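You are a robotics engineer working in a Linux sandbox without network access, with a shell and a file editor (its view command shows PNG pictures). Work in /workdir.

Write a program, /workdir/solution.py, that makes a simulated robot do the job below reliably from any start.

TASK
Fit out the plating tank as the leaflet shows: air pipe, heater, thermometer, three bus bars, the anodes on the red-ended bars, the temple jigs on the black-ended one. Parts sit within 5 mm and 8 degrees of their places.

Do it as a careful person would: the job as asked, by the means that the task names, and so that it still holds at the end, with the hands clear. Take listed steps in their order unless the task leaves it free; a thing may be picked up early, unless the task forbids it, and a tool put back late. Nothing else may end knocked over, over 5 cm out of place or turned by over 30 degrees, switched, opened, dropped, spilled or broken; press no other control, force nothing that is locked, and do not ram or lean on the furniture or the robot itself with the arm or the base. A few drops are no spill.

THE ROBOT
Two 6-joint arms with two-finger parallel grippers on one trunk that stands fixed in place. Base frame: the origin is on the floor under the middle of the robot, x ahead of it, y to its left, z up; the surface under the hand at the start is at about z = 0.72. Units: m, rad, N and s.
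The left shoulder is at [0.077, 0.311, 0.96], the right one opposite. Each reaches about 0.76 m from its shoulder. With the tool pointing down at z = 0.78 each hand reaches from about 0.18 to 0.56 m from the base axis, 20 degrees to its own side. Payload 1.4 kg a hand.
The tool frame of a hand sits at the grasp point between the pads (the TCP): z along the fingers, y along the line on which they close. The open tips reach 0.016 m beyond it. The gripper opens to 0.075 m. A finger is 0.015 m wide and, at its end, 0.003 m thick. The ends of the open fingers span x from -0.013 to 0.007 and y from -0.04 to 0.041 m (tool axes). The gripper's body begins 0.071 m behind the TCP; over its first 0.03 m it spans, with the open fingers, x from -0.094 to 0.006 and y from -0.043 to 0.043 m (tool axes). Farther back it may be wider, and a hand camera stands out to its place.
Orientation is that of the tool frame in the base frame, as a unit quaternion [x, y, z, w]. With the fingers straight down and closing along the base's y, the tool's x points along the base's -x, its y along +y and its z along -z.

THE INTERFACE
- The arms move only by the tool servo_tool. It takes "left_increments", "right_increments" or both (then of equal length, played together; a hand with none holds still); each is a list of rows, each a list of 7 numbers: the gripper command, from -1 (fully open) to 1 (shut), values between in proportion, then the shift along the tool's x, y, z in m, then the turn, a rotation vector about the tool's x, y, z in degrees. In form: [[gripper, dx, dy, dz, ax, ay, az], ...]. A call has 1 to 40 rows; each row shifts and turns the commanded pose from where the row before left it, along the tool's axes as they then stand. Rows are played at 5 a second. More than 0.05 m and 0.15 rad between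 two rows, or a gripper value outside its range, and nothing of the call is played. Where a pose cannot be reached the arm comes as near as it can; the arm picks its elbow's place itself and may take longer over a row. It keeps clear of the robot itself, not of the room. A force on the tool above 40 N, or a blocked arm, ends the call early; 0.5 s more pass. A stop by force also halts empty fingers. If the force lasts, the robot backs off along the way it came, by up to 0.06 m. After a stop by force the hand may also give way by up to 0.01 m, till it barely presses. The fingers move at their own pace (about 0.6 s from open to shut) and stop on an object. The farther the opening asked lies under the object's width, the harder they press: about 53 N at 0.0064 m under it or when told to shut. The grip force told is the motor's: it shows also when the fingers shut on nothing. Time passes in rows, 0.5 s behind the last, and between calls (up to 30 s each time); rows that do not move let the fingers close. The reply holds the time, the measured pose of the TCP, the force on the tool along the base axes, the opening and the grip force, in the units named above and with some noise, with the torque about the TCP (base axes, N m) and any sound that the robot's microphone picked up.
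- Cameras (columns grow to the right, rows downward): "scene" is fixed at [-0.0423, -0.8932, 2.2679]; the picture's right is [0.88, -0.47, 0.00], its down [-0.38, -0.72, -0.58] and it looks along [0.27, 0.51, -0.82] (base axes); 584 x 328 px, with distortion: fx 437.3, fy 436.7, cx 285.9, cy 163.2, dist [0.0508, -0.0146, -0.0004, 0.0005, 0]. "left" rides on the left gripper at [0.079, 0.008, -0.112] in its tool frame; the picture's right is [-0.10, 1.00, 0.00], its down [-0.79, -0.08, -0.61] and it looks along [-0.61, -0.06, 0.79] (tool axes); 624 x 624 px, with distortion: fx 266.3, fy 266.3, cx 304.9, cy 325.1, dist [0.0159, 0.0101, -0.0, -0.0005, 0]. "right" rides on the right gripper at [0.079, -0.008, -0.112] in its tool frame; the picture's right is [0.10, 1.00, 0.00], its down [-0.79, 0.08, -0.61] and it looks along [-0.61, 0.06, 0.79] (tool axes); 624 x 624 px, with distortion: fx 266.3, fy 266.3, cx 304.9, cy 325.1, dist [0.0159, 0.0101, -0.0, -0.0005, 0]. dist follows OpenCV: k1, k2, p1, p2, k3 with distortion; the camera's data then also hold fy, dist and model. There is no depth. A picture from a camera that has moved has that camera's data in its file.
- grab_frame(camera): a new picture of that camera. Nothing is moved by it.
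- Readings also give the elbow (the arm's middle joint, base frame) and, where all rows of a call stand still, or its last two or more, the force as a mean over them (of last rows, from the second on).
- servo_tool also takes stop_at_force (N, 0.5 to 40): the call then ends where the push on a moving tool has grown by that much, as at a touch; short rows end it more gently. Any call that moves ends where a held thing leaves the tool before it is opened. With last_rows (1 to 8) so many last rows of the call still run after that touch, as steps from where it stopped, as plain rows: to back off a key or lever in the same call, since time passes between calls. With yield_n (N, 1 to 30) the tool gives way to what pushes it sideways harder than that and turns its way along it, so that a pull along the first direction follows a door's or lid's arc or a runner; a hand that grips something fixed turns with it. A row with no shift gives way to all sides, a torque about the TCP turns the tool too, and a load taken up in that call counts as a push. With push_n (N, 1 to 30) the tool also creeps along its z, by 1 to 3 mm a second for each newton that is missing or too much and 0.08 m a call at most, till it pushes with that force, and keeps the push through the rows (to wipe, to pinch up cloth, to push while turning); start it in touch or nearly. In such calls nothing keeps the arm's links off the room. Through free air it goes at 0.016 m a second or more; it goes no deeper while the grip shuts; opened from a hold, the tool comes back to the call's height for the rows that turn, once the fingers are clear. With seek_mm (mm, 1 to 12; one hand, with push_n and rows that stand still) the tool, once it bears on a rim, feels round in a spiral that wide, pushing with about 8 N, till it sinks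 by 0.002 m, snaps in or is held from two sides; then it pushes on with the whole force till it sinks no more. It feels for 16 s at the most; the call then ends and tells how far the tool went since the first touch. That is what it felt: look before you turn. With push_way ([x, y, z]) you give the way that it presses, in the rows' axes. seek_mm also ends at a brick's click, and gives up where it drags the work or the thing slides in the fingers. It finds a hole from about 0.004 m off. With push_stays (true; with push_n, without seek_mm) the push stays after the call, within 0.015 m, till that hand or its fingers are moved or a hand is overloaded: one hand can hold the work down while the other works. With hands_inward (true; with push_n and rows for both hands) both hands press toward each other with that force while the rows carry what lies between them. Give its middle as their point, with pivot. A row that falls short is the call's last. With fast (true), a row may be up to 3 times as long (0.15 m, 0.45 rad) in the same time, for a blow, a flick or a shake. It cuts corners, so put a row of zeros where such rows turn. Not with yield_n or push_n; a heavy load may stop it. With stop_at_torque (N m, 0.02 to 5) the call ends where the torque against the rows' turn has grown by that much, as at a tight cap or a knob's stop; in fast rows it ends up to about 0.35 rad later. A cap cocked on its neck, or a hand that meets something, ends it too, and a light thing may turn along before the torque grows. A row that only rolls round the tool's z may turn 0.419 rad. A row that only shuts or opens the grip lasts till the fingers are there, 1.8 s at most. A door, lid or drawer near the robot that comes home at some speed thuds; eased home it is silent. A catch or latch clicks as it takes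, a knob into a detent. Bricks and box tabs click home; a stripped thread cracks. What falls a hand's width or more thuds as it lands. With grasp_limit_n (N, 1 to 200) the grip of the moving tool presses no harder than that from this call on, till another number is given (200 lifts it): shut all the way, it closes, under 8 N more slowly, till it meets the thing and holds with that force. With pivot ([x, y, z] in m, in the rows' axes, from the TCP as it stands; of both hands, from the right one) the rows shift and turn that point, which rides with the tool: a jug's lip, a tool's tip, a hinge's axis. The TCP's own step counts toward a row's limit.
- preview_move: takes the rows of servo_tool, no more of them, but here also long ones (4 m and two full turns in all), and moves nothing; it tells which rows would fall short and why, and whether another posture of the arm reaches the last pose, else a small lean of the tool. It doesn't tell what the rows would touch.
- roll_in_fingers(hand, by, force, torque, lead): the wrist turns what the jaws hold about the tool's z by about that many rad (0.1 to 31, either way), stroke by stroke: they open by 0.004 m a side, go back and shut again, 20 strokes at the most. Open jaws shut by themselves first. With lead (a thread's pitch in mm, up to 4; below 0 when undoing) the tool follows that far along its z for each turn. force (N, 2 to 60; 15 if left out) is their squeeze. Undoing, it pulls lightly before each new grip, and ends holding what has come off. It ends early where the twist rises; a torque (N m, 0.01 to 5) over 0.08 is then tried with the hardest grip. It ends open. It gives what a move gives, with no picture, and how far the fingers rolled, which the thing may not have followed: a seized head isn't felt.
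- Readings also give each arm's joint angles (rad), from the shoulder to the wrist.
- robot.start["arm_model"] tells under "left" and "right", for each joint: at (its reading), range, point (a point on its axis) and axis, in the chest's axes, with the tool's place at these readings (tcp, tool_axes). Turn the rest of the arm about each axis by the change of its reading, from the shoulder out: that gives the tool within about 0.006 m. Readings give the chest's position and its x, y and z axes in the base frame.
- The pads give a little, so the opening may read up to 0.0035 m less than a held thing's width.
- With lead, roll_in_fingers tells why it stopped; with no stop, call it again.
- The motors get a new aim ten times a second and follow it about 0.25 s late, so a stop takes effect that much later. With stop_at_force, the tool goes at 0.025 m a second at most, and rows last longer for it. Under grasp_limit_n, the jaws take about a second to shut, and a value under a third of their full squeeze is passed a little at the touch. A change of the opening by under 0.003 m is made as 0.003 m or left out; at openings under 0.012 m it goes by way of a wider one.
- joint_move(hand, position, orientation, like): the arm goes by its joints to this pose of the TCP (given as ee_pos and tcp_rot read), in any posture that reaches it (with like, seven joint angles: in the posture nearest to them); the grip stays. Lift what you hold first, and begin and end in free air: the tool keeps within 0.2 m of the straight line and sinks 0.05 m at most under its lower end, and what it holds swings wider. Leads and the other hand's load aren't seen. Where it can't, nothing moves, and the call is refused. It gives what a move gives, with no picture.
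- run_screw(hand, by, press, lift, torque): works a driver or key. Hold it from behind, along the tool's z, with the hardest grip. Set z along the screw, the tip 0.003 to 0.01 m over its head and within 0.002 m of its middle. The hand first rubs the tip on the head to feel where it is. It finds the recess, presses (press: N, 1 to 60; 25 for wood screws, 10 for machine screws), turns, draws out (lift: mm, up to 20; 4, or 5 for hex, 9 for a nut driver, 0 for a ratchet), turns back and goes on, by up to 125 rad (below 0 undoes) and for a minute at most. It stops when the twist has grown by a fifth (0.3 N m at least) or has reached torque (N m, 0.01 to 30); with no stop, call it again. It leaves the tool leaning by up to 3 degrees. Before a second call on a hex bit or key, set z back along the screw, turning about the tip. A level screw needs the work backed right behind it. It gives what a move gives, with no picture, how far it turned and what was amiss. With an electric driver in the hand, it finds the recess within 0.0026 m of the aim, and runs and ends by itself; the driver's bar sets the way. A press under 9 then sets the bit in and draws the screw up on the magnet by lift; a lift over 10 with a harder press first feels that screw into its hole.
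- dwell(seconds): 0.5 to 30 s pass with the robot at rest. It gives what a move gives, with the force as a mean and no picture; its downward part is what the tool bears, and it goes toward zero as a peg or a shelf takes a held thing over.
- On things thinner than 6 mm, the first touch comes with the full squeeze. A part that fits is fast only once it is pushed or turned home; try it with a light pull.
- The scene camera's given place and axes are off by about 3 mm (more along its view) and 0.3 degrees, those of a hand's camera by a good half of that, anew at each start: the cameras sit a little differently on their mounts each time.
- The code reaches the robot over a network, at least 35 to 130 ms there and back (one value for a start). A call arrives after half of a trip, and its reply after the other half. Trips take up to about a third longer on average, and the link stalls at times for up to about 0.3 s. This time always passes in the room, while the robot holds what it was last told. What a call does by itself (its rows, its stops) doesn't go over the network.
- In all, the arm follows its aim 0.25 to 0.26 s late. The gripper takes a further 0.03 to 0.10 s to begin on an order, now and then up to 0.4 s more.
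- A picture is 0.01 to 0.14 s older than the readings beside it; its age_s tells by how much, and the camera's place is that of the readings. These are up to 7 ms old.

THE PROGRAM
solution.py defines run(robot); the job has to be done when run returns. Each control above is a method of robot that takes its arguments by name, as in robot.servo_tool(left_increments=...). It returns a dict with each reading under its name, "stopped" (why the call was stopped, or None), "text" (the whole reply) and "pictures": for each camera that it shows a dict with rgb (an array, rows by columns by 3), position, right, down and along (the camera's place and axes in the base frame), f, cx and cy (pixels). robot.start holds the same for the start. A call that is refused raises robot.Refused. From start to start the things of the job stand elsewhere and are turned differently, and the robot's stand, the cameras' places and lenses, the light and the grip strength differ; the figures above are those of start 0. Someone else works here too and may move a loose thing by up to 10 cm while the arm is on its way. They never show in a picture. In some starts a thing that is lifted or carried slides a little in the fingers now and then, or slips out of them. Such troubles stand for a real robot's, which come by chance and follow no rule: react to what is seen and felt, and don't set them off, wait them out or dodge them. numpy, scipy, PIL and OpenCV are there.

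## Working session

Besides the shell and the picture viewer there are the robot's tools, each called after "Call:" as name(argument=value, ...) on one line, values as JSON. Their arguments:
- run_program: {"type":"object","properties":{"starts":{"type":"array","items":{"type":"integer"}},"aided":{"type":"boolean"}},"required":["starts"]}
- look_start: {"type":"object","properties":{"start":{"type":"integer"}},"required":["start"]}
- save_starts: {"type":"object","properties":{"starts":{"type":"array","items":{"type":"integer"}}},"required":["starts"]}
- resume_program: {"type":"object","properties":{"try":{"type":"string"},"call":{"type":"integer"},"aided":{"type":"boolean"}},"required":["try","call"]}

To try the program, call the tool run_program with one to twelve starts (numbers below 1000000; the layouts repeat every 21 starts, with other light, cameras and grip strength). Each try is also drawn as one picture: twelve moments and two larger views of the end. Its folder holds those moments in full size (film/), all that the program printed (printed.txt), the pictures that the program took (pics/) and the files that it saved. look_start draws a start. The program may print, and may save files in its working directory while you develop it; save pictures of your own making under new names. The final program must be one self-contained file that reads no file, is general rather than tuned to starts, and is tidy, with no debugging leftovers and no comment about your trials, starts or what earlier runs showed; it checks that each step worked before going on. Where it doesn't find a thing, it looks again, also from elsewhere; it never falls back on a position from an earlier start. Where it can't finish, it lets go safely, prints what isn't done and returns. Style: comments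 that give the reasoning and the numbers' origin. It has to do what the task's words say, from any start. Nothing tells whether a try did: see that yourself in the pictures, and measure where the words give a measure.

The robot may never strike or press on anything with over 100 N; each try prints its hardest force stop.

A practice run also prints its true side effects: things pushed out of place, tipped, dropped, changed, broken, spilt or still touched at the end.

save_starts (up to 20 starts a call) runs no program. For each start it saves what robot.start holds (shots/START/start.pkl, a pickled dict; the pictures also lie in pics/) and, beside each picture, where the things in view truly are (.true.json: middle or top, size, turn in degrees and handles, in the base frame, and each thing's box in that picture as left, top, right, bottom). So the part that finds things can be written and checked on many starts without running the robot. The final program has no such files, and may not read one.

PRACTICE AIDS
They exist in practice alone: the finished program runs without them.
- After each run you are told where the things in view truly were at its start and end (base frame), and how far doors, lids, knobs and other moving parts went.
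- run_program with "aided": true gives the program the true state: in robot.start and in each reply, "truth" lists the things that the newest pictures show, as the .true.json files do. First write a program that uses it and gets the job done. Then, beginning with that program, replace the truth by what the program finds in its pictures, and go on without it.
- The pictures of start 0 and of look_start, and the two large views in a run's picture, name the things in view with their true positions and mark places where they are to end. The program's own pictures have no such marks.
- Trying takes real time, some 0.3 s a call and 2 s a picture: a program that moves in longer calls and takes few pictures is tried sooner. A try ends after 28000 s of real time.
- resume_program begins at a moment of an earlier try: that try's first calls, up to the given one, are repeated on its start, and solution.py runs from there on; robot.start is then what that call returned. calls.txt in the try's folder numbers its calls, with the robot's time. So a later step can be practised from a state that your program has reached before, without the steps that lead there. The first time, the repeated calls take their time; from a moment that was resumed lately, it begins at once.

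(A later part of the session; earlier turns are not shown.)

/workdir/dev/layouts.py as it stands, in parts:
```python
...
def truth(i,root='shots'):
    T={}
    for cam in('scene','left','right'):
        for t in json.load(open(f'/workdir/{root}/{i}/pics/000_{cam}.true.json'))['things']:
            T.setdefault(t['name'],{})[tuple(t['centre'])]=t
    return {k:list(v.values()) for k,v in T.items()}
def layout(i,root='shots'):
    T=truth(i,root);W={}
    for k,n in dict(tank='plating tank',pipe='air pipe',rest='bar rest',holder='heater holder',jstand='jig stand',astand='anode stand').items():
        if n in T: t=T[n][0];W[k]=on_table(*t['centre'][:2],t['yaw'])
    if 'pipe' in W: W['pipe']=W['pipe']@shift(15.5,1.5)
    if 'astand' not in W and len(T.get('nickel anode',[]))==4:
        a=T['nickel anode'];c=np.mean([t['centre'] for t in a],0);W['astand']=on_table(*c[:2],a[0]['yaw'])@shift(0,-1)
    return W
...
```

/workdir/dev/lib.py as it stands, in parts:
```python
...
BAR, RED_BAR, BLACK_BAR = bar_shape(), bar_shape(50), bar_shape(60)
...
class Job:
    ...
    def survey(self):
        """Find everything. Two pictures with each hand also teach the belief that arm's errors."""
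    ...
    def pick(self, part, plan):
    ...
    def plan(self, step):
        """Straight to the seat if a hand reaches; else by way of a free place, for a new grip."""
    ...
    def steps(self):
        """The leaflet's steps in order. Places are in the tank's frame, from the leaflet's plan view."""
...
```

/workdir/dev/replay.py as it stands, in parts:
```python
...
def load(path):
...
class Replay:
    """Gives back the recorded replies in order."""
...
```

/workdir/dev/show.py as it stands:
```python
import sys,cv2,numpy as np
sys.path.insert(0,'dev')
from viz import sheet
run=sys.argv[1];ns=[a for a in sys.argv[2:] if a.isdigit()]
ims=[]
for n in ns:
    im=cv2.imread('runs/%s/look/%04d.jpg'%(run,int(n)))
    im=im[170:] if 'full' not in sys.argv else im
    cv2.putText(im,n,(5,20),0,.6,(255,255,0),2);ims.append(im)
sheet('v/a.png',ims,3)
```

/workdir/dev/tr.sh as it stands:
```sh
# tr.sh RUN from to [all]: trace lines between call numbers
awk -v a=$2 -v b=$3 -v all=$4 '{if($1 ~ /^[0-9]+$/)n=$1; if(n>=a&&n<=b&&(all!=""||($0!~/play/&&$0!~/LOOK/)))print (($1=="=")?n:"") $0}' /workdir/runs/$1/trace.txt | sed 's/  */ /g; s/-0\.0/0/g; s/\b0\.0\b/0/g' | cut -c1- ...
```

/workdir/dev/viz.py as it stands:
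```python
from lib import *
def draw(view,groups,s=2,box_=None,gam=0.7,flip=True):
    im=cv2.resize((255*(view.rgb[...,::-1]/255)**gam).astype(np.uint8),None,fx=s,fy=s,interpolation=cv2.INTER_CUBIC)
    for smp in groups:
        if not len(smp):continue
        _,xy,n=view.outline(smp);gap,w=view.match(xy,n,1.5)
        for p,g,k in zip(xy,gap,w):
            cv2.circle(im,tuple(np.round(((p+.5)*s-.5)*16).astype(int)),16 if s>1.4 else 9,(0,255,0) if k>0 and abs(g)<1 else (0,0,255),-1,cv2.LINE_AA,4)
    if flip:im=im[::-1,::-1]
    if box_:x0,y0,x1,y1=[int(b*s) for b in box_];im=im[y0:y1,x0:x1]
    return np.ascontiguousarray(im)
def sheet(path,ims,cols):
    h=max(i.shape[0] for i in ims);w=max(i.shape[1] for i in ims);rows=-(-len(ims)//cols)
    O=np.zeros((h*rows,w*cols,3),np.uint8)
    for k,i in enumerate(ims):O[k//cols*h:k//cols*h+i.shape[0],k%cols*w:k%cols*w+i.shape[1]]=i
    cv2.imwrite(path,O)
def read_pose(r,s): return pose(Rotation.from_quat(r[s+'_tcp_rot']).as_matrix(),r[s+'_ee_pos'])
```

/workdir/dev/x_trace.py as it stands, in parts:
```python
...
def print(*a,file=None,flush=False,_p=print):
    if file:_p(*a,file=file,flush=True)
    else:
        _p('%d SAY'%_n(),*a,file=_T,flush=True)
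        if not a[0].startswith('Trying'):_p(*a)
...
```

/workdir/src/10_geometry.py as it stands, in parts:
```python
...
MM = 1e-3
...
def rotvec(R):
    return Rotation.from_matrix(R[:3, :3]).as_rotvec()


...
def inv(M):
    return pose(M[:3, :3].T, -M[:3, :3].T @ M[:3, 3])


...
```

```bash
cd /workdir && cat > dev/t30.py <<'E'
import sys,time;sys.path.insert(0,'dev')
from viz import *;from replay import *;from layouts import layout
def err(t,W):
    if not t.located: return 'LOST'
    D=inv(W)@t.pose
    return '%.1f %.1f %.1f|%.1f'%(*(D[:3,3]/MM),np.degrees(rotvec(D))[2])
for run in sys.argv[1:]:
    i=int(run.split('start')[1]);robot=Replay('runs/'+run);W=layout(i%21);j=Job(robot);S=j.scene;t0=time.time()
    j.survey()
    key={S.tank:'tank',S.rest:'rest',S.anode_stand:'astand',S.jig_stand:'jstand',S.holder:'holder',S.pipe:'pipe'}
    print(run,robot.n,'%.0fs'%(time.time()-t0),[(k,err(t,W[k])) for t,k in key.items() if k in W],[round(v,2) for v in j.supports.values()],[b.shape is BLACK_BAR for b in S.bars])
    t0=time.time();st=j.steps()[0];p=j.plan(st)
    try:j.pick(st.part,p)
    except AssertionError as e:print('desync',e,'%.0fs'%(time.time()-t0))
E
OMP_NUM_THREADS=1 python3 dev/t30.py 017_start7 017_start5 2>&1 | sed 's/np.float64//g'
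```

```text
017_start7 18 7s [('tank', '0.1 -1.6 -0.1|0.4'), ('rest', '0.4 -1.4 0.1|-0.4'), ('astand', '0.2 -0.8 -0.0|0.3'), ('jstand', '-0.2 -0.4 -0.1|0.5'), ('holder', '0.9 -1.8 0.1|0.4'), ('pipe', '1.1 -0.3 0.0|0.5')] [(0.81), (0.7), (0.78), (0.8), (0.75)] [False, False, True]
desync (32, 'dwell', 'servo_tool') 1s
017_start5 18 7s [('tank', '-0.4 -1.7 -0.1|-0.4'), ('rest', '-0.6 -1.2 0.2|0.5'), ('astand', '0.1 -0.7 -0.0|0.5'), ('jstand', '-0.4 -1.7 -0.1|-0.4'), ('holder', '0.1 -1.8 0.0|0.3'), ('pipe', '0.4 -1.6 0.1|-0.0')] [(0.86), (0.7), (0.84), (0.75), (0.82)] [False, False, True]
desync (31, 'dwell', 'servo_tool') 1s
```

Call:
run_program(starts=[0,5,7,2,4,8,10,12], aided=true)

```text
start 0: the program ran to its end; ended at 1210 s after 1143 calls; force stops 0; side effects: none; picture: runs/018_start0/film.png
truly, at the start (base frame, m): plating tank middle [0.54, -0.045, 0.779], turned -92.0 degrees; air pipe middle [0.418, -0.337, 0.797], turned -85.0 degrees; rod heater middle [0.391, 0.276, 0.799], turned -73.0 degrees; stem thermometer middle [0.406, 0.228, 0.795], turned -73.0 degrees; red-ended bus bar middle [0.362, -0.046, 0.74], turned -88.0 degrees; black-ended bus bar middle [0.332, -0.047, 0.74], turned -88.0 degrees; red-ended bus bar middle [0.392, -0.045, 0.74], turned -88.0 degrees; nickel anode middle [0.501, 0.244, 0.805], turned -89.0 degrees; nickel anode middle [0.502, 0.17, 0.805], turned -89.0 degrees; nickel anode middle [0.571, 0.245, 0.805], turned -89.0 degrees; nickel anode middle [0.572, 0.171, 0.805], turned -89.0 degrees; temple jig middle [0.54, -0.376, 0.805], turned -62.0 degrees; temple jig middle [0.602, -0.343, 0.805], turned -62.0 degrees; bar rest middle [0.362, -0.046, 0.729], turned -88.0 degrees; heater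 holder middle [0.399, 0.252, 0.772], turned -73.0 degrees; jig stand middle [0.571, -0.359, 0.78], turned -62.0 degrees
truly, at the end (base frame, m): plating tank middle [0.54, -0.045, 0.779], turned -92.0 degrees; air pipe middle [0.54, -0.029, 0.805], turned -93.0 degrees; rod heater middle [0.571, 0.064, 0.813], turned -91.0 degrees; stem thermometer middle [0.563, -0.157, 0.809], turned -94.0 degrees; red-ended bus bar middle [0.493, -0.042, 0.838], turned -92.0 degrees; black-ended bus bar middle [0.541, -0.046, 0.838], turned -92.0 degrees; red-ended bus bar middle [0.589, -0.045, 0.838], turned -92.0 degrees; nickel anode middle [0.591, 0.006, 0.813], turned -92.0 degrees; nickel anode middle [0.587, -0.095, 0.813], turned -92.0 degrees; nickel anode middle [0.495, 0.007, 0.813], turned -92.0 degrees; nickel anode middle [0.491, -0.093, 0.813], turned -92.0 degrees; temple jig middle [0.538, -0.105, 0.813], turned -92.0 degrees; temple jig middle [0.543, 0.016, 0.813], turned -92.0 degrees; heater holder middle [0.399, 0.252, 0.772], turned -73.0 degrees; jig stand middle [0.571, -0.359, 0.78], turned -62.0 degrees; anode stand middle [0.536, 0.208, 0.78], turned -89.0 degrees
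The tank is fitted out.

start 5: the program ran to its end; ended at 1320 s after 1231 calls; force stops 0; side effects: none; picture: runs/018_start5/film.png
truly, at the start (base frame, m): plating tank middle [0.551, -0.099, 0.779], turned -95.0 degrees; air pipe middle [0.375, -0.407, 0.797], turned -93.0 degrees; rod heater middle [0.406, 0.205, 0.799], turned -120.0 degrees; stem thermometer middle [0.381, 0.161, 0.795], turned -120.0 degrees; red-ended bus bar middle [0.36, -0.088, 0.74], turned -91.0 degrees; black-ended bus bar middle [0.33, -0.088, 0.74], turned -91.0 degrees; red-ended bus bar middle [0.39, -0.088, 0.74], turned -91.0 degrees; nickel anode middle [0.55, 0.236, 0.805], turned -118.0 degrees; nickel anode middle [0.516, 0.171, 0.805], turned -118.0 degrees; nickel anode middle [0.613, 0.204, 0.805], turned -118.0 degrees; nickel anode middle [0.578, 0.138, 0.805], turned -118.0 degrees; temple jig middle [0.504, -0.365, 0.805], turned -86.0 degrees; temple jig middle [0.574, -0.36, 0.805], turned -86.0 degrees; bar rest middle [0.36, -0.088, 0.729], turned -91.0 degrees; heater holder middle [0.393, 0.183, 0.772], turned -120.0 degrees; jig stand middle [0.539, -0.363, 0.78], turned -86.0 degrees
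truly, at the end (base frame, m): plating tank middle [0.551, -0.099, 0.779], turned -95.0 degrees; air pipe middle [0.55, -0.082, 0.805], turned -96.0 degrees; rod heater middle [0.586, 0.009, 0.813], turned -93.0 degrees; stem thermometer middle [0.566, -0.211, 0.809], turned -96.0 degrees; red-ended bus bar middle [0.503, -0.096, 0.838], turned -95.0 degrees; black-ended bus bar middle [0.551, -0.097, 0.838], turned -96.0 degrees; red-ended bus bar middle [0.599, -0.102, 0.838], turned -95.0 degrees; nickel anode middle [0.604, -0.052, 0.813], turned -95.0 degrees; nickel anode middle [0.594, -0.153, 0.813], turned -95.0 degrees; nickel anode middle [0.508, -0.045, 0.813], turned -95.0 degrees; nickel anode middle [0.498, -0.147, 0.813], turned -95.0 degrees; temple jig middle [0.545, -0.158, 0.813], turned -96.0 degrees; temple jig middle [0.556, -0.037, 0.813], turned -96.0 degrees; heater holder middle [0.393, 0.183, 0.772], turned -120.0 degrees; jig stand middle [0.539, -0.363, 0.78], turned -86.0 degrees; anode stand middle [0.522, 0.191, 0.78], turned -82.0 degrees
The tank is fitted out.

start 7: the program ran to its end; ended at 1867 s after 1853 calls; force stops 0; side effects: none; picture: runs/018_start7/film.png
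truly, at the start (base frame, m): plating tank middle [0.593, -0.086, 0.779], turned -90.0 degrees; air pipe middle [0.43, -0.398, 0.797], turned -91.0 degrees; rod heater middle [0.394, 0.23, 0.799], turned -104.0 degrees; stem thermometer middle [0.382, 0.181, 0.795], turned -104.0 degrees; red-ended bus bar middle [0.383, -0.06, 0.74], turned -101.0 degrees; black-ended bus bar middle [0.354, -0.054, 0.74], turned -101.0 degrees; red-ended bus bar middle [0.412, -0.066, 0.74], turned -101.0 degrees; nickel anode middle [0.503, 0.203, 0.805], turned -93.0 degrees; nickel anode middle [0.499, 0.129, 0.805], turned -93.0 degrees; nickel anode middle [0.573, 0.2, 0.805], turned -93.0 degrees; nickel anode middle [0.569, 0.126, 0.805], turned -93.0 degrees; temple jig middle [0.511, -0.319, 0.805], turned -89.0 degrees; temple jig middle [0.581, -0.317, 0.805], turned -89.0 degrees; bar rest middle [0.383, -0.06, 0.729], turned -101.0 degrees; heater holder middle [0.388, 0.206, 0.772], turned -104.0 degrees; jig stand middle [0.546, -0.318, 0.78], turned -89.0 degrees
truly, at the end (base frame, m): plating tank middle [0.593, -0.087, 0.779], turned -90.0 degrees; air pipe middle [0.592, -0.07, 0.805], turned -90.0 degrees; rod heater middle [0.619, 0.025, 0.813], turned -88.0 degrees; stem thermometer middle [0.619, -0.198, 0.809], turned -89.0 degrees; red-ended bus bar middle [0.546, -0.088, 0.838], turned -90.0 degrees; black-ended bus bar middle [0.594, -0.087, 0.838], turned -90.0 degrees; red-ended bus bar middle [0.642, -0.086, 0.838], turned -90.0 degrees; nickel anode middle [0.641, -0.037, 0.813], turned -90.0 degrees; nickel anode middle [0.642, -0.136, 0.813], turned -90.0 degrees; nickel anode middle [0.545, -0.039, 0.813], turned -90.0 degrees; nickel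 anode middle [0.546, -0.138, 0.813], turned -90.0 degrees; temple jig middle [0.594, -0.147, 0.813], turned -89.0 degrees; temple jig middle [0.593, -0.036, 0.813], turned -90.0 degrees; heater holder middle [0.388, 0.205, 0.772], turned -104.0 degrees; jig stand middle [0.546, -0.318, 0.78], turned -89.0 degrees; anode stand middle [0.528, 0.207, 0.78], turned -80.0 degrees
Giving up: the jig would not go into its place.
Not done: left jig.

start 2: the program ran to its end; ended at 932 s after 847 calls; force stops 0; side effects: none; picture: runs/018_start2/film.png
truly, at the start (base frame, m): plating tank middle [0.568, -0.096, 0.779], turned -85.0 degrees; air pipe middle [0.369, -0.376, 0.797], turned -85.0 degrees; rod heater middle [0.378, 0.228, 0.799], turned -61.0 degrees; stem thermometer middle [0.402, 0.184, 0.795], turned -61.0 degrees; red-ended bus bar middle [0.38, -0.095, 0.74], turned -95.0 degrees; black-ended bus bar middle [0.35, -0.092, 0.74], turned -95.0 degrees; red-ended bus bar middle [0.41, -0.098, 0.74], turned -95.0 degrees; nickel anode middle [0.494, 0.211, 0.805], turned -80.0 degrees; nickel anode middle [0.506, 0.138, 0.805], turned -80.0 degrees; nickel anode middle [0.563, 0.223, 0.805], turned -80.0 degrees; nickel anode middle [0.575, 0.15, 0.805], turned -80.0 degrees; temple jig middle [0.495, -0.331, 0.805], turned -99.0 degrees; temple jig middle [0.564, -0.342, 0.805], turned -99.0 degrees; bar rest middle [0.38, -0.095, 0.729], turned -95.0 degrees; heater holder middle [0.39, 0.206, 0.772], turned -61.0 degrees; jig stand middle [0.53, -0.337, 0.78], turned -99.0 degrees
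truly, at the end (base frame, m): plating tank middle [0.568, -0.096, 0.779], turned -85.0 degrees; air pipe middle [0.566, -0.08, 0.805], turned -85.0 degrees; rod heater middle [0.584, 0.017, 0.813], turned -87.0 degrees; stem thermometer middle [0.604, -0.204, 0.809], turned -85.0 degrees; red-ended bus bar middle [0.52, -0.101, 0.838], turned -85.0 degrees; black-ended bus bar middle [0.569, -0.096, 0.838], turned -85.0 degrees; red-ended bus bar middle [0.615, -0.091, 0.838], turned -85.0 degrees; nickel anode middle [0.61, -0.035, 0.813], turned -85.0 degrees; nickel anode middle [0.62, -0.141, 0.813], turned -85.0 degrees; nickel anode middle [0.562, 0.223, 0.805], turned -80.0 degrees; nickel anode middle [0.575, 0.15, 0.805], turned -80.0 degrees; temple jig middle [0.495, -0.331, 0.805], turned -99.0 degrees; temple jig middle [0.564, -0.342, 0.805], turned -99.0 degrees; jig stand middle [0.53, -0.337, 0.78], turned -99.0 degrees; heater holder middle [0.39, 0.205, 0.772], turned -61.0 degrees; bar rest middle [0.375, -0.095, 0.729], turned -95.0 degrees
Giving up: the anode would not go into its place.
Not done: far left anode, near right anode, near left anode, right jig, left jig.

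start 4: the program ran to its end; ended at 1311 s after 1214 calls; force stops 0; side effects: none; picture: runs/018_start4/film.png
truly, at the start (base frame, m): plating tank middle [0.566, -0.066, 0.779], turned -97.0 degrees; air pipe middle [0.395, -0.367, 0.797], turned -91.0 degrees; rod heater middle [0.373, 0.26, 0.799], turned -75.0 degrees; stem thermometer middle [0.386, 0.211, 0.795], turned -75.0 degrees; red-ended bus bar middle [0.367, -0.078, 0.74], turned -94.0 degrees; black-ended bus bar middle [0.337, -0.075, 0.74], turned -94.0 degrees; red-ended bus bar middle [0.396, -0.08, 0.74], turned -94.0 degrees; nickel anode middle [0.528, 0.234, 0.805], turned -77.0 degrees; nickel anode middle [0.544, 0.162, 0.805], turned -77.0 degrees; nickel anode middle [0.596, 0.249, 0.805], turned -77.0 degrees; nickel anode middle [0.612, 0.177, 0.805], turned -77.0 degrees; temple jig middle [0.473, -0.366, 0.805], turned -94.0 degrees; temple jig middle [0.543, -0.371, 0.805], turned -94.0 degrees; bar rest middle [0.367, -0.078, 0.729], turned -94.0 degrees; heater holder middle [0.379, 0.235, 0.772], turned -75.0 degrees; jig stand middle [0.508, -0.369, 0.78], turned -94.0 degrees
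truly, at the end (base frame, m): plating tank middle [0.566, -0.066, 0.779], turned -97.0 degrees; air pipe middle [0.567, -0.05, 0.805], turned -97.0 degrees; rod heater middle [0.605, 0.041, 0.813], turned -97.0 degrees; stem thermometer middle [0.58, -0.179, 0.809], turned -97.0 degrees; red-ended bus bar middle [0.519, -0.058, 0.838], turned -96.0 degrees; black-ended bus bar middle [0.567, -0.064, 0.838], turned -97.0 degrees; red-ended bus bar middle [0.615, -0.07, 0.838], turned -97.0 degrees; nickel anode middle [0.62, -0.021, 0.813], turned -97.0 degrees; nickel anode middle [0.609, -0.12, 0.813], turned -97.0 degrees; nickel anode middle [0.524, -0.01, 0.813], turned -96.0 degrees; nickel anode middle [0.513, -0.111, 0.813], turned -96.0 degrees; temple jig middle [0.56, -0.125, 0.813], turned -97.0 degrees; temple jig middle [0.574, -0.005, 0.813], turned -96.0 degrees; heater holder middle [0.379, 0.235, 0.772], turned -75.0 degrees; jig stand middle [0.508, -0.369, 0.78], turned -94.0 degrees; anode stand middle [0.569, 0.205, 0.78], turned -77.0 degrees
The tank is fitted out.

start 8: the program ran to its end; ended at 1236 s after 1125 calls; force stops 0; side effects: none; picture: runs/018_start8/film.png
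truly, at the start (base frame, m): plating tank middle [0.553, -0.085, 0.779], turned -97.0 degrees; air pipe middle [0.385, -0.349, 0.797], turned -83.0 degrees; rod heater middle [0.359, 0.238, 0.799], turned -82.0 degrees; stem thermometer middle [0.366, 0.189, 0.795], turned -82.0 degrees; red-ended bus bar middle [0.373, -0.056, 0.74], turned -82.0 degrees; black-ended bus bar middle [0.343, -0.06, 0.74], turned -82.0 degrees; red-ended bus bar middle [0.402, -0.052, 0.74], turned -82.0 degrees; nickel anode middle [0.495, 0.215, 0.805], turned -70.0 degrees; nickel anode middle [0.52, 0.145, 0.805], turned -70.0 degrees; nickel anode middle [0.561, 0.239, 0.805], turned -70.0 degrees; nickel anode middle [0.586, 0.169, 0.805], turned -70.0 degrees; temple jig middle [0.52, -0.336, 0.805], turned -112.0 degrees; temple jig middle [0.585, -0.363, 0.805], turned -112.0 degrees; bar rest middle [0.373, -0.056, 0.729], turned -82.0 degrees; heater holder middle [0.362, 0.214, 0.772], turned -82.0 degrees; jig stand middle [0.553, -0.349, 0.78], turned -112.0 degrees
truly, at the end (base frame, m): plating tank middle [0.553, -0.085, 0.779], turned -97.0 degrees; air pipe middle [0.554, -0.07, 0.805], turned -97.0 degrees; rod heater middle [0.592, 0.022, 0.813], turned -96.0 degrees; stem thermometer middle [0.565, -0.198, 0.809], turned -98.0 degrees; red-ended bus bar middle [0.506, -0.081, 0.838], turned -97.0 degrees; black-ended bus bar middle [0.554, -0.083, 0.838], turned -97.0 degrees; red-ended bus bar middle [0.602, -0.088, 0.838], turned -97.0 degrees; nickel anode middle [0.607, -0.039, 0.813], turned -97.0 degrees; nickel anode middle [0.595, -0.139, 0.813], turned -97.0 degrees; nickel anode middle [0.512, -0.029, 0.813], turned -97.0 degrees; nickel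 anode middle [0.5, -0.131, 0.813], turned -97.0 degrees; temple jig middle [0.547, -0.142, 0.813], turned -96.0 degrees; temple jig middle [0.56, -0.023, 0.813], turned -97.0 degrees; heater holder middle [0.362, 0.214, 0.772], turned -82.0 degrees; jig stand middle [0.553, -0.349, 0.78], turned -112.0 degrees; anode stand middle [0.501, 0.163, 0.78], turned -82.0 degrees
The tank is fitted out.

start 10: the program ran to its end; ended at 1484 s after 1297 calls; force stops 0; side effects: none; picture: runs/018_start10/film.png
truly, at the start (base frame, m): plating tank middle [0.567, -0.101, 0.779], turned -95.0 degrees; air pipe middle [0.387, -0.423, 0.797], turned -92.0 degrees; rod heater middle [0.407, 0.191, 0.799], turned -86.0 degrees; stem thermometer middle [0.41, 0.142, 0.795], turned -86.0 degrees; red-ended bus bar middle [0.363, -0.074, 0.74], turned -92.0 degrees; black-ended bus bar middle [0.333, -0.073, 0.74], turned -92.0 degrees; red-ended bus bar middle [0.393, -0.075, 0.74], turned -92.0 degrees; nickel anode middle [0.494, 0.223, 0.805], turned -88.0 degrees; nickel anode middle [0.497, 0.149, 0.805], turned -88.0 degrees; nickel anode middle [0.564, 0.226, 0.805], turned -88.0 degrees; nickel anode middle [0.567, 0.152, 0.805], turned -88.0 degrees; temple jig middle [0.532, -0.386, 0.805], turned -72.0 degrees; temple jig middle [0.598, -0.365, 0.805], turned -72.0 degrees; bar rest middle [0.363, -0.074, 0.729], turned -92.0 degrees; heater holder middle [0.408, 0.166, 0.772], turned -86.0 degrees; jig stand middle [0.565, -0.376, 0.78], turned -72.0 degrees
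truly, at the end (base frame, m): plating tank middle [0.567, -0.101, 0.779], turned -95.0 degrees; air pipe middle [0.567, -0.085, 0.805], turned -95.0 degrees; rod heater middle [0.603, 0.006, 0.813], turned -95.0 degrees; stem thermometer middle [0.583, -0.213, 0.809], turned -94.0 degrees; red-ended bus bar middle [0.519, -0.097, 0.838], turned -95.0 degrees; black-ended bus bar middle [0.568, -0.1, 0.838], turned -95.0 degrees; red-ended bus bar middle [0.615, -0.105, 0.838], turned -95.0 degrees; nickel anode middle [0.619, -0.055, 0.813], turned -95.0 degrees; nickel anode middle [0.611, -0.155, 0.813], turned -95.0 degrees; nickel anode middle [0.523, -0.048, 0.813], turned -95.0 degrees; nickel anode middle [0.515, -0.148, 0.813], turned -95.0 degrees; temple jig middle [0.562, -0.16, 0.813], turned -95.0 degrees; temple jig middle [0.572, -0.039, 0.813], turned -95.0 degrees; heater holder middle [0.408, 0.166, 0.772], turned -86.0 degrees; jig stand middle [0.565, -0.376, 0.78], turned -72.0 degrees; anode stand middle [0.53, 0.187, 0.78], turned -88.0 degrees
The tank is fitted out.

start 12: the program ran to its end; ended at 1519 s after 1462 calls; force stops 0; side effects: none; picture: runs/018_start12/film.png
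truly, at the start (base frame, m): plating tank middle [0.553, -0.079, 0.779], turned -89.0 degrees; air pipe middle [0.4, -0.391, 0.797], turned -87.0 degrees; rod heater middle [0.413, 0.228, 0.799], turned -83.0 degrees; stem thermometer middle [0.42, 0.178, 0.795], turned -83.0 degrees; red-ended bus bar middle [0.392, -0.061, 0.74], turned -84.0 degrees; black-ended bus bar middle [0.362, -0.064, 0.74], turned -84.0 degrees; red-ended bus bar middle [0.421, -0.058, 0.74], turned -84.0 degrees; nickel anode middle [0.549, 0.24, 0.805], turned -110.0 degrees; nickel anode middle [0.524, 0.171, 0.805], turned -110.0 degrees; nickel anode middle [0.615, 0.216, 0.805], turned -110.0 degrees; nickel anode middle [0.589, 0.146, 0.805], turned -110.0 degrees; temple jig middle [0.496, -0.344, 0.805], turned -98.0 degrees; temple jig middle [0.565, -0.354, 0.805], turned -98.0 degrees; bar rest middle [0.392, -0.061, 0.729], turned -84.0 degrees; heater holder middle [0.416, 0.203, 0.772], turned -83.0 degrees; jig stand middle [0.531, -0.349, 0.78], turned -98.0 degrees
truly, at the end (base frame, m): plating tank middle [0.549, -0.082, 0.779], turned -91.0 degrees; air pipe middle [0.549, -0.066, 0.805], turned -91.0 degrees; rod heater middle [0.576, 0.028, 0.813], turned -84.0 degrees; stem thermometer middle [0.574, -0.193, 0.809], turned -81.0 degrees; red-ended bus bar middle [0.501, -0.084, 0.838], turned -90.0 degrees; black-ended bus bar middle [0.549, -0.08, 0.838], turned -90.0 degrees; red-ended bus bar middle [0.598, -0.08, 0.838], turned -91.0 degrees; nickel anode middle [0.598, -0.031, 0.813], turned -91.0 degrees; nickel anode middle [0.597, -0.132, 0.813], turned -91.0 degrees; nickel anode middle [0.502, -0.032, 0.813], turned -90.0 degrees; nickel anode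 middle [0.501, -0.132, 0.813], turned -90.0 degrees; temple jig middle [0.548, -0.141, 0.813], turned -90.0 degrees; temple jig middle [0.549, -0.021, 0.813], turned -90.0 degrees; heater holder middle [0.419, 0.203, 0.772], turned -81.0 degrees; jig stand middle [0.531, -0.349, 0.78], turned -98.0 degrees
The tank is fitted out.
```

```bash
cd /workdir && ls runs/018_start0 runs/018_start0/film | head -40; for s in 0 5 4 8 10 12 2 7; do echo "== $s"; grep -E "SAY|FIND|FOUND" runs/018_start$s/trace.txt | sed 's/SAY Trying again: //' | cut -c1-90 | tr '\n' '|' | cut -c1-1500; echo; done
```

```text
runs/018_start0:
calls.txt
film
film.png
log.pkl
look
pics
printed.txt
snap.pkl
solution.py
trace.txt

runs/018_start0/film:
00_0s.png
01_42s.png
02_94s.png
03_131s.png
04_189s.png
05_289s.png
06_402s.png
07_624s.png
08_735s.png
09_858s.png
10_1056s.png
11_1210s.png
== 0
159 the heater is held up on its way in.|1143 SAY The tank is fitted out.|

== 5
763 the anode has fallen out of the hand.|768 FIND far left anode|770 FOUND anode [-0.9 -0.3 0.7][-4.2 -0.1 0.3]|1231 SAY The tank is fitted out.|

== 4
841 the anode is held up on its way in.|877 the anode has slid in the fingers.|880 the anode has slid in the fingers.|1214 SAY The tank is fitted out.|

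== 8
1125 SAY The tank is fitted out.|

== 10
311 the bus bar has slid in the fingers.|1297 SAY The tank is fitted out.|

== 12
60 the air pipe is held up on its way in.|238 the thermometer has slid in the fingers.|453 the bus bar is held up on its way in.|570 the bus bar has been moved.|576 the bus bar has been moved.|589 something is in the fingers' way.|655 the bus bar is held up on its way in.|761 the bus bar is held up on its way in.|1128 the anode has slid in the fingers.|1462 SAY The tank is fitted out.|

== 2
103 something is in the fingers' way.|394 the bus bar has slid in the fingers.|589 the anode has slid in the fingers.|592 the anode has slid in the fingers.|818 the anode has slid in the fingers.|838 the anode is held up on its way in.|838 no free way for the left hand.|838 no free way for the left hand.|838 no free way for the left hand.|838 no free way for the left hand.|838 no free way for the left hand.|838 no free way for the left hand.|838 no free way for the left hand.|838 no free way for the left hand.|838 no free way for the left hand.|838 no free way for the left hand.|838 SAY Giving up: the anode would not go into its place.|847 SAY Not done: far left anode, near right anode, near left anode, right jig, left jig.|

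== 7
777 the anode has slid in the fingers.|792 the anode has slid in the fingers.|1057 the anode has been moved.|1352 the jig is held up on its way in.|1427 something is in the fingers' way.|1455 the jig cannot be made out in the hand.|1534 the jig is held up on its way in.|1542 the jig is held up on its way in.|1574 the jig is held up on its way in.|1584 the jig has slid in the fingers.|1587 the jig has slid in the fingers.|1594 the jig is held up on its way in.|1638 the jig has slid in the fingers.|1682 the jig has slid in the fingers.|1685 the jig has slid in the fingers.|1752 the jig cannot be made out in the hand.|1752 SAY Giving up: the jig would not go into its place.|1853 SAY Not done: left jig.|
```

```bash
cd /workdir && bash dev/tr.sh 018_start12 42 62 all | cut -c1-150;  bash dev/tr.sh 018_start12 100 330 | cut -c1-150; bash dev/tr.sh 018_start12 435 456 all | cut -c1-150
```

```text
 42 LOOK r tank 0.53 anode 0.61 jig s 0.73 heate 0.72 bar r 0.73
42 = air pipe 0.84 grip[-0.1 -2.0 -2.2][0.2 0.7 -0.4] true[2.8 0.4 -0.9] tilt 0
 43 r play1 at [365 -300 853] miss [-6.2 0.3 -2.3] [0.3 0.9 -0.4] trim [-3.5 0.6 -1.1] F [4 -1 -3] w 14.7 
 44 r play1 at [364 -299 853] miss [-7.1 1.1 -2.4] [0.6 1.3 -0.6] trim [-2.3 0.3 0.1] F [-2 0 -4] w 14.7 
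 45 r play1 at [365 -300 854] miss [-6.0 -0.1 -1.1] [0.5 1.3 -0.8] trim [-1.1 -0.5 1.3] F [-2 1 -3] w 14.7 
 46 r play1 at [369 -301 864] miss [-1.9 -1.1 2.7] [0.5 0.9 -0.8] trim [0.1 -0.7 2.4] F [1 1 -3] w 14.7 
 47 r play1 at [369 -300 868] miss [-1.9 0 0.5] [0.6 0.9 -0.7] trim [1.3 -0.6 2.0] F [1 0 -5] w 14.7 
 48 r play1 at [371 -301 875] miss [-0.1 -1.2 1.2] [0.5 0.8 -0.8] trim [2.5 -0.9 2.5] F [-0 1 -4] w 14.7 
 50 LOOK r tank 0.60 anode 0.65 jig s 0.72 heate 0.73 bar r 0.76
50 = air pipe 0.89 grip[0.1 -1.7 -1.9][0.2 0.5 -0.5] true[2.4 0.8 -0.4] tilt 1
50 PUT air pipe tank u 0 v 0 lean 0
 52 r play53 at [524 27 999] miss [-2.2 0 1.0] [-0.2 0.2 0.1] trim [0 0 0] F [-6 -4 -2] w 14.7 
 54 LOOK r tank 0.79 anode 0.75
54 = air pipe 0.84 seat[-0.6 -1.3 139.4][-0.1 0.1 -0.1] sd[0.3 0.5 0.4] grip[0.7 -1.5 -1.6][0.3 0.3 -0.4] true[1.2 0.5 -0.7] tilt 0
 55 r play1 at [524 27 992] miss [-1.7 0 -1.4] [-0.1 0.4 0] trim [0.6 -0.2 -0.6] F [3 2 2] w 14.7 
 56 r play1 at [525 28 993] miss [-0.7 0.5 2.5] [0 0.2 0] trim [1.6 0 0] F [-8 -6 -3] w 14.7 
 57 r play1 at [526 28 991] miss [0 0.2 3.6] [0 0.2 0] trim [2.1 -0.2 -1.0] F [0 0 2] w 14.7 
 58 r play1 at [527 29 994] miss [1.2 1.8 2.8] [0.3 -0.4 0.1] trim [0.6 -0.2 -0.6] F [-9 -7 -3] w 14.7 
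 60 LOOK r tank 0.82 anode 0.72
60 = air pipe 0.84 seat[-3.1 2.3 134.2][0.3 0.5 0] sd[0.3 0.4 0.4] grip[0.8 -1.5 -1.5][0.4 0.3 -0.4] true[1.2 0.4 -0.6] tilt 1
60 SAY Trying again: the air pipe is held up on its way in.
60 PUT air pipe tank u 0 v 0 lean 0
 61 r play1 at [526 28 998] miss [0 0.9 1.3] [0.2 -0.1 0.1] trim [0 0 0] F [5 3 -1] w 14.7 
102 = air pipe 0.74 seat[-0.3 0.5 -0.1][-0.2 -0.1 -0.4] sd[0.4 0.5 0.3] grip[-2.3 -0.1 35.1][0.4 -0.1 0.3] true[1.2 0.8 -0.2] tilt 0
105 PICK heater left az 70 tilt 43 lean 0
109 = heater 0.69 grip[-0.8 0.6 82.2][-0.9 0.1 0.5] true[2.0 0.4 -1.4] tilt 0
112 = heater 0.69 grip[-1.7 -3.1 38.0][0.1 0 0] true[1.5 0.7 -0.5] tilt 0
122 = heater 0.67 grip[0.4 0.8 -0.1][0.9 -0.1 0.2] true[1.4 0.7 -0.4] tilt 0
130 = heater 0.69 grip[-1.8 -0.5 -1.3][0.5 -0.4 0.1] true[1.7 -0.1 0.1] tilt 0
146 = heater 0.67 grip[-1.7 -0.7 -1.3][0.7 -0.5 0.4] true[1.4 -0.2 0] tilt 1
146 PUT heater tank u -111 v 26 lean 0
149 = heater 0.71 seat[-0.6 -1.9 119.7][0.1 0.1 -0.1] sd[0.3 0.6 0.4] grip[-1.8 -0.6 -1.6][0.5 -0.5 0.8] true[1.7 1.4 0] tilt 0
156 = heater 0.72 seat[0.9 0 110.5][-0.1 0.3 -0.5] sd[0.3 0.5 0.3] grip[-1.8 -0.6 -1.7][0.5 -0.5 1.3] true[1.8 0.9 0.3] tilt 0
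164 = heater 0.72 seat[1.4 2.0 92.8][-0.5 0.5 -0.4] sd[0.3 0.5 0.3] grip[-1.9 -0.7 -1.7][0.6 -0.5 1.7] true[1.9 1.3 0] tilt 0
173 = heater 0.75 seat[0.7 1.4 76.7][-0.7 0.5 -0.1] sd[0.2 0.5 0.2] grip[-1.9 -0.8 -1.7][0.6 -0.5 1.8] true[1.6 1.7 0.2] tilt 0
185 = heater 0.62 seat[0.9 0.9 -0.2][-0.7 0.6 -0.2] sd[0.2 0.4 0.2] grip[-1.9 -0.8 -1.7][0.6 -0.6 2.0] true[2.1 2.0 0] tilt 1
193 = heater 0.66 seat[0.2 0.2 0.1][-0.1 0.3 0] sd[0.3 0.4 0.2] grip[1.1 1.6 34.0][-0.6 -0.3 1.5] true[2.6 0.6 -0.3] tilt 0
196 PICK thermometer right az 130 tilt 43 lean 0
200 = thermometer 0.75 grip[-3.0 -1.5 88.0][0.3 0.1 0.1] true[0.6 1.1 1.7] tilt 0
203 = thermometer 0.75 grip[-0.6 -0.5 39.1][-1.1 -1.5 0.7] true[-0.5 -0.1 1.8] tilt 0
213 = thermometer 0.61 grip[-0.3 0.8 0.5][0.6 0.8 -0.5] true[-0.2 0.1 1.6] tilt 0
221 = thermometer 0.64 grip[0.2 -0.1 -0.3][1.0 0.8 0.5] true[-0.3 0.2 1.6] tilt 0
238 = thermometer 0.69 grip[-0.7 1.4 13.5][-1.1 -2.0 0.8] true[1.7 0.5 1.1] tilt 2
238 SAY Trying again: the thermometer has slid in the fingers.
243 PUT thermometer heater holder u 25 v 0 lean 0
246 = thermometer 0.64 seat[-0.6 -2.6 121.8][-0.2 0.1 0.1] sd[0.7 0.8 0.5] grip[-0.6 1.6 13.6][-1.0 -1.7 1.0] true[1.3 0.5 1.2] tilt 1
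254 = thermometer 0.61 seat[0.2 0.2 102.1][-0.6 -0.7 -0.4] sd[0.6 0.7 0.4] grip[-0.5 1.7 13.6][-1.0 -1.8 1.6] true[1.5 0.3 1.8] tilt 1
261 = thermometer 0.65 seat[-1.3 0.8 91.7][-0.4 -0.5 -0.4] sd[0.6 0.7 0.4] grip[-0.5 1.7 13.6][-1.0 -1.8 1.9] true[1.1 0.7 1.2] tilt 1
271 = thermometer 0.69 seat[-2.0 0.6 77.2][-0.3 -0.4 -0.1] sd[0.5 0.6 0.3] grip[-0.6 1.8 13.6][-1.0 -1.8 2.3] true[1.4 -0.1 1.7] tilt 1
283 = thermometer 0.57 seat[-1.5 0 0.4][-0.2 -0.5 0] sd[0.5 0.6 0.3] grip[-0.6 1.9 13.7][-1.0 -1.9 2.9] true[1.9 0.4 1.5] tilt 1
291 = thermometer 0.61 seat[-0.3 0.5 0.3][-0.3 -0.6 0] sd[0.5 0.6 0.3] grip[-1.7 2.9 49.0][-1.4 -2.2 2.2] true[2.5 2.6 1.6] tilt 0
296 PICK thermometer right az 120 tilt 46 lean 0
299 = thermometer 0.76 grip[3.3 0.1 83.6][-1.9 -1.2 -0.6] true[0.1 -0.1 2.3] tilt 0
302 = thermometer 0.66 grip[-0.3 0.1 39.1][0 -0.2 0.2] true[0.3 0 1.8] tilt 0
313 = thermometer 0.62 grip[-2.1 2.3 1.3][2.5 1.0 -0.7] true[3.0 1.9 1.4] tilt 0
321 = thermometer 0.68 grip[1.2 -2.4 0][0.2 0.1 0.3] true[0.7 0.1 1.1] tilt 2
 435 LOOK r tank 0.74 heate 0.88 bar r 0.78
435 = bus bar 0.69 seat[-1.0 -2.0 20.5][19.8 -0.4 0.2] sd[0.6 0.2 0.4] grip[1.0 0.4 2.4][-0.1 0.6 -0.3] true[1.6 1.5 -0.4] tilt 20
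 436 r play1 at [599 -77 867] miss [0.5 -0.1 1.4] [-0.2 0.4 0] trim [3.1 1.3 2.6] F [-10 -3 -2] w 5.7 
 437 r play1 at [598 -78 861] miss [-0.2 -0.4 -1.4] [-0.2 0.7 -0.1] trim [2.9 1.4 2.1] F [3 2 0] w 5.7 
 438 r play1 at [600 -77 861] miss [1.3 -0.1 1.5] [-0.1 0.3 -0.1] trim [3.1 1.6 2.7] F [-0 0 -0] w 5.7 
 439 r play1 at [600 -77 857] miss [1.2 0.2 -0.5] [-0.1 0.1 0.1] trim [2.6 1.6 2.1] F [7 2 1] w 5.7 
 440 r play1 at [600 -77 855] miss [1.6 0.5 0.6] [0 -0.1 -0.1] trim [2.1 1.6 2.3] F [6 3 2] w 5.7 
 441 r play1 at [600 -77 854] miss [1.3 0.6 2.2] [0.1 -0.4 0] trim [1.5 1.4 2.1] F [6 3 6] w 5.7 
 442 r play1 at [600 -76 853] miss [1.3 0.7 4.3] [0.2 -0.6 -0.1] trim [0.9 1.1 1.2] F [4 2 8] w 5.7 
 443 r play1 at [600 -76 853] miss [1.0 1.1 4.0] [0.2 -0.8 0.1] trim [0.4 0.8 0] F [5 2 10] w 5.7 
 444 r play1 at [600 -77 853] miss [1.2 0.3 3.6] [0.3 -0.9 0.1] trim [-0.1 0.4 -1.2] F [3 2 11] w 5.7 
 445 r play1 at [600 -77 852] miss [1.1 0.3 3.4] [0.3 -1.1 0.1] trim [-0.7 0.2 -2.4] F [2 1 11] w 5.7 
 446 r play1 at [600 -77 855] miss [0.2 0.3 2.4] [0 -0.2 0] trim [2.1 1.6 2.3] F [-11 -4 -4] w 5.7 
 448 LOOK r tank 0.75
448 = bus bar 0.76 seat[-2.4 -0.6 8.2][20.8 -1.5 0.1] sd[1.1 0.2 0.7] grip[0.4 0.4 2.1][0.4 2.8 -0.5] true[1.2 2.1 -0.1] tilt 21
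 449 r play1 at [598 -76 859] miss [-1.5 0.8 -3.1] [0 0.2 0.1] trim [1.8 1.0 1.1] F [-6 -2 -5] w 5.7 
 450 r play1 at [599 -77 870] miss [0.2 0.8 1.8] [0.2 -0.1 -0.1] trim [2.4 0.7 2.3] F [-13 -5 -3] w 5.7 
 451 r play1 at [600 -78 880] miss [0.4 -0.6 1.4] [0 0.2 -0.3] trim [2.3 0.4 1.5] F [-7 -3 -6] w 5.7 
 452 r play1 at [600 -79 888] miss [1.1 -0.1 1.9] [0.2 0 -0.3] trim [2.2 0.6 1.0] F [-6 -2 -4] w 5.7 
 453 r play1 at [600 -79 893] miss [0.2 0 -0.8] [0.1 0.1 -0.3] trim [1.8 0.6 0.2] F [-8 -3 -4] w 5.7 
453 SAY Trying again: the bus bar is held up on its way in.
453 PUT bus bar tank u 0 v 48 lean 20
 454 r play2 at [592 -82 900] miss [-6.9 -3.8 -7.2] [-1.0 1.8 -0.4] trim [0 0 0] F [13 4 -0] w 5.7 
 456 LOOK r tank 0.73 heate 0.89 bar r 0.81
456 = bus bar 0.69 seat[2.5 -10.0 50.6][18.1 -0.5 -0.3] sd[0.9 0.2 0.6] grip[0.9 0.4 2.3][0.4 2.5 -0.4] true[1.6 2.1 -0.5] tilt 19
```

```bash
cd /workdir && cat > dev/truth.py <<'E'
# truth.py RUN n.. : true centres of parts in the true tank frame at those calls
import sys,pickle,numpy as np
def calls_of(run):
    f=open('runs/%s/log.pkl'%run,'rb');start=pickle.load(f);calls=[]
    while True:
        try:n,k,o=pickle.load(f)
        except EOFError:break
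        if isinstance(o,dict):o.pop('pictures',None)
        calls.append((n,k,o))
    return start,calls
if __name__=='__main__':
    st,C=calls_of(sys.argv[1]);print(C[int(sys.argv[2])-1][2]['truth'][:3])
E
python3 dev/truth.py 018_start12 448 | cut -c1-900;  python3 dev/show.py 018_start12 435 448 42 570 576 761
```

```text
[{'name': 'plating tank', 'centre': [0.553, -0.079, 0.779], 'size': [0.266, 0.166, 0.118], 'yaw': -89.0, 'tilt': 0, 'foot_top_z': [0.72, 0.838]}, {'name': 'air pipe', 'centre': [0.551, -0.064, 0.805], 'size': [0.201, 0.061, 0.155], 'yaw': -89.0, 'tilt': 0, 'foot_top_z': [0.727, 0.882]}, {'name': 'rod heater', 'centre': [0.578, 0.031, 0.813], 'size': [0.024, 0.024, 0.122], 'yaw': -86.0, 'tilt': 0, 'foot_top_z': [0.752, 0.874]}][ WARN:0@0.651] global loadsave.cpp:275 findDecoder imread_('runs/018_start12/look/0761.jpg'): can't open/read file: check file path/integrity
Traceback (most recent call last):
  File "/workdir/dev/show.py", line 8, in <module>
    im=im[170:] if 'full' not in sys.argv else im
       ~~^^^^^^
TypeError: 'NoneType' object is not subscriptable
```

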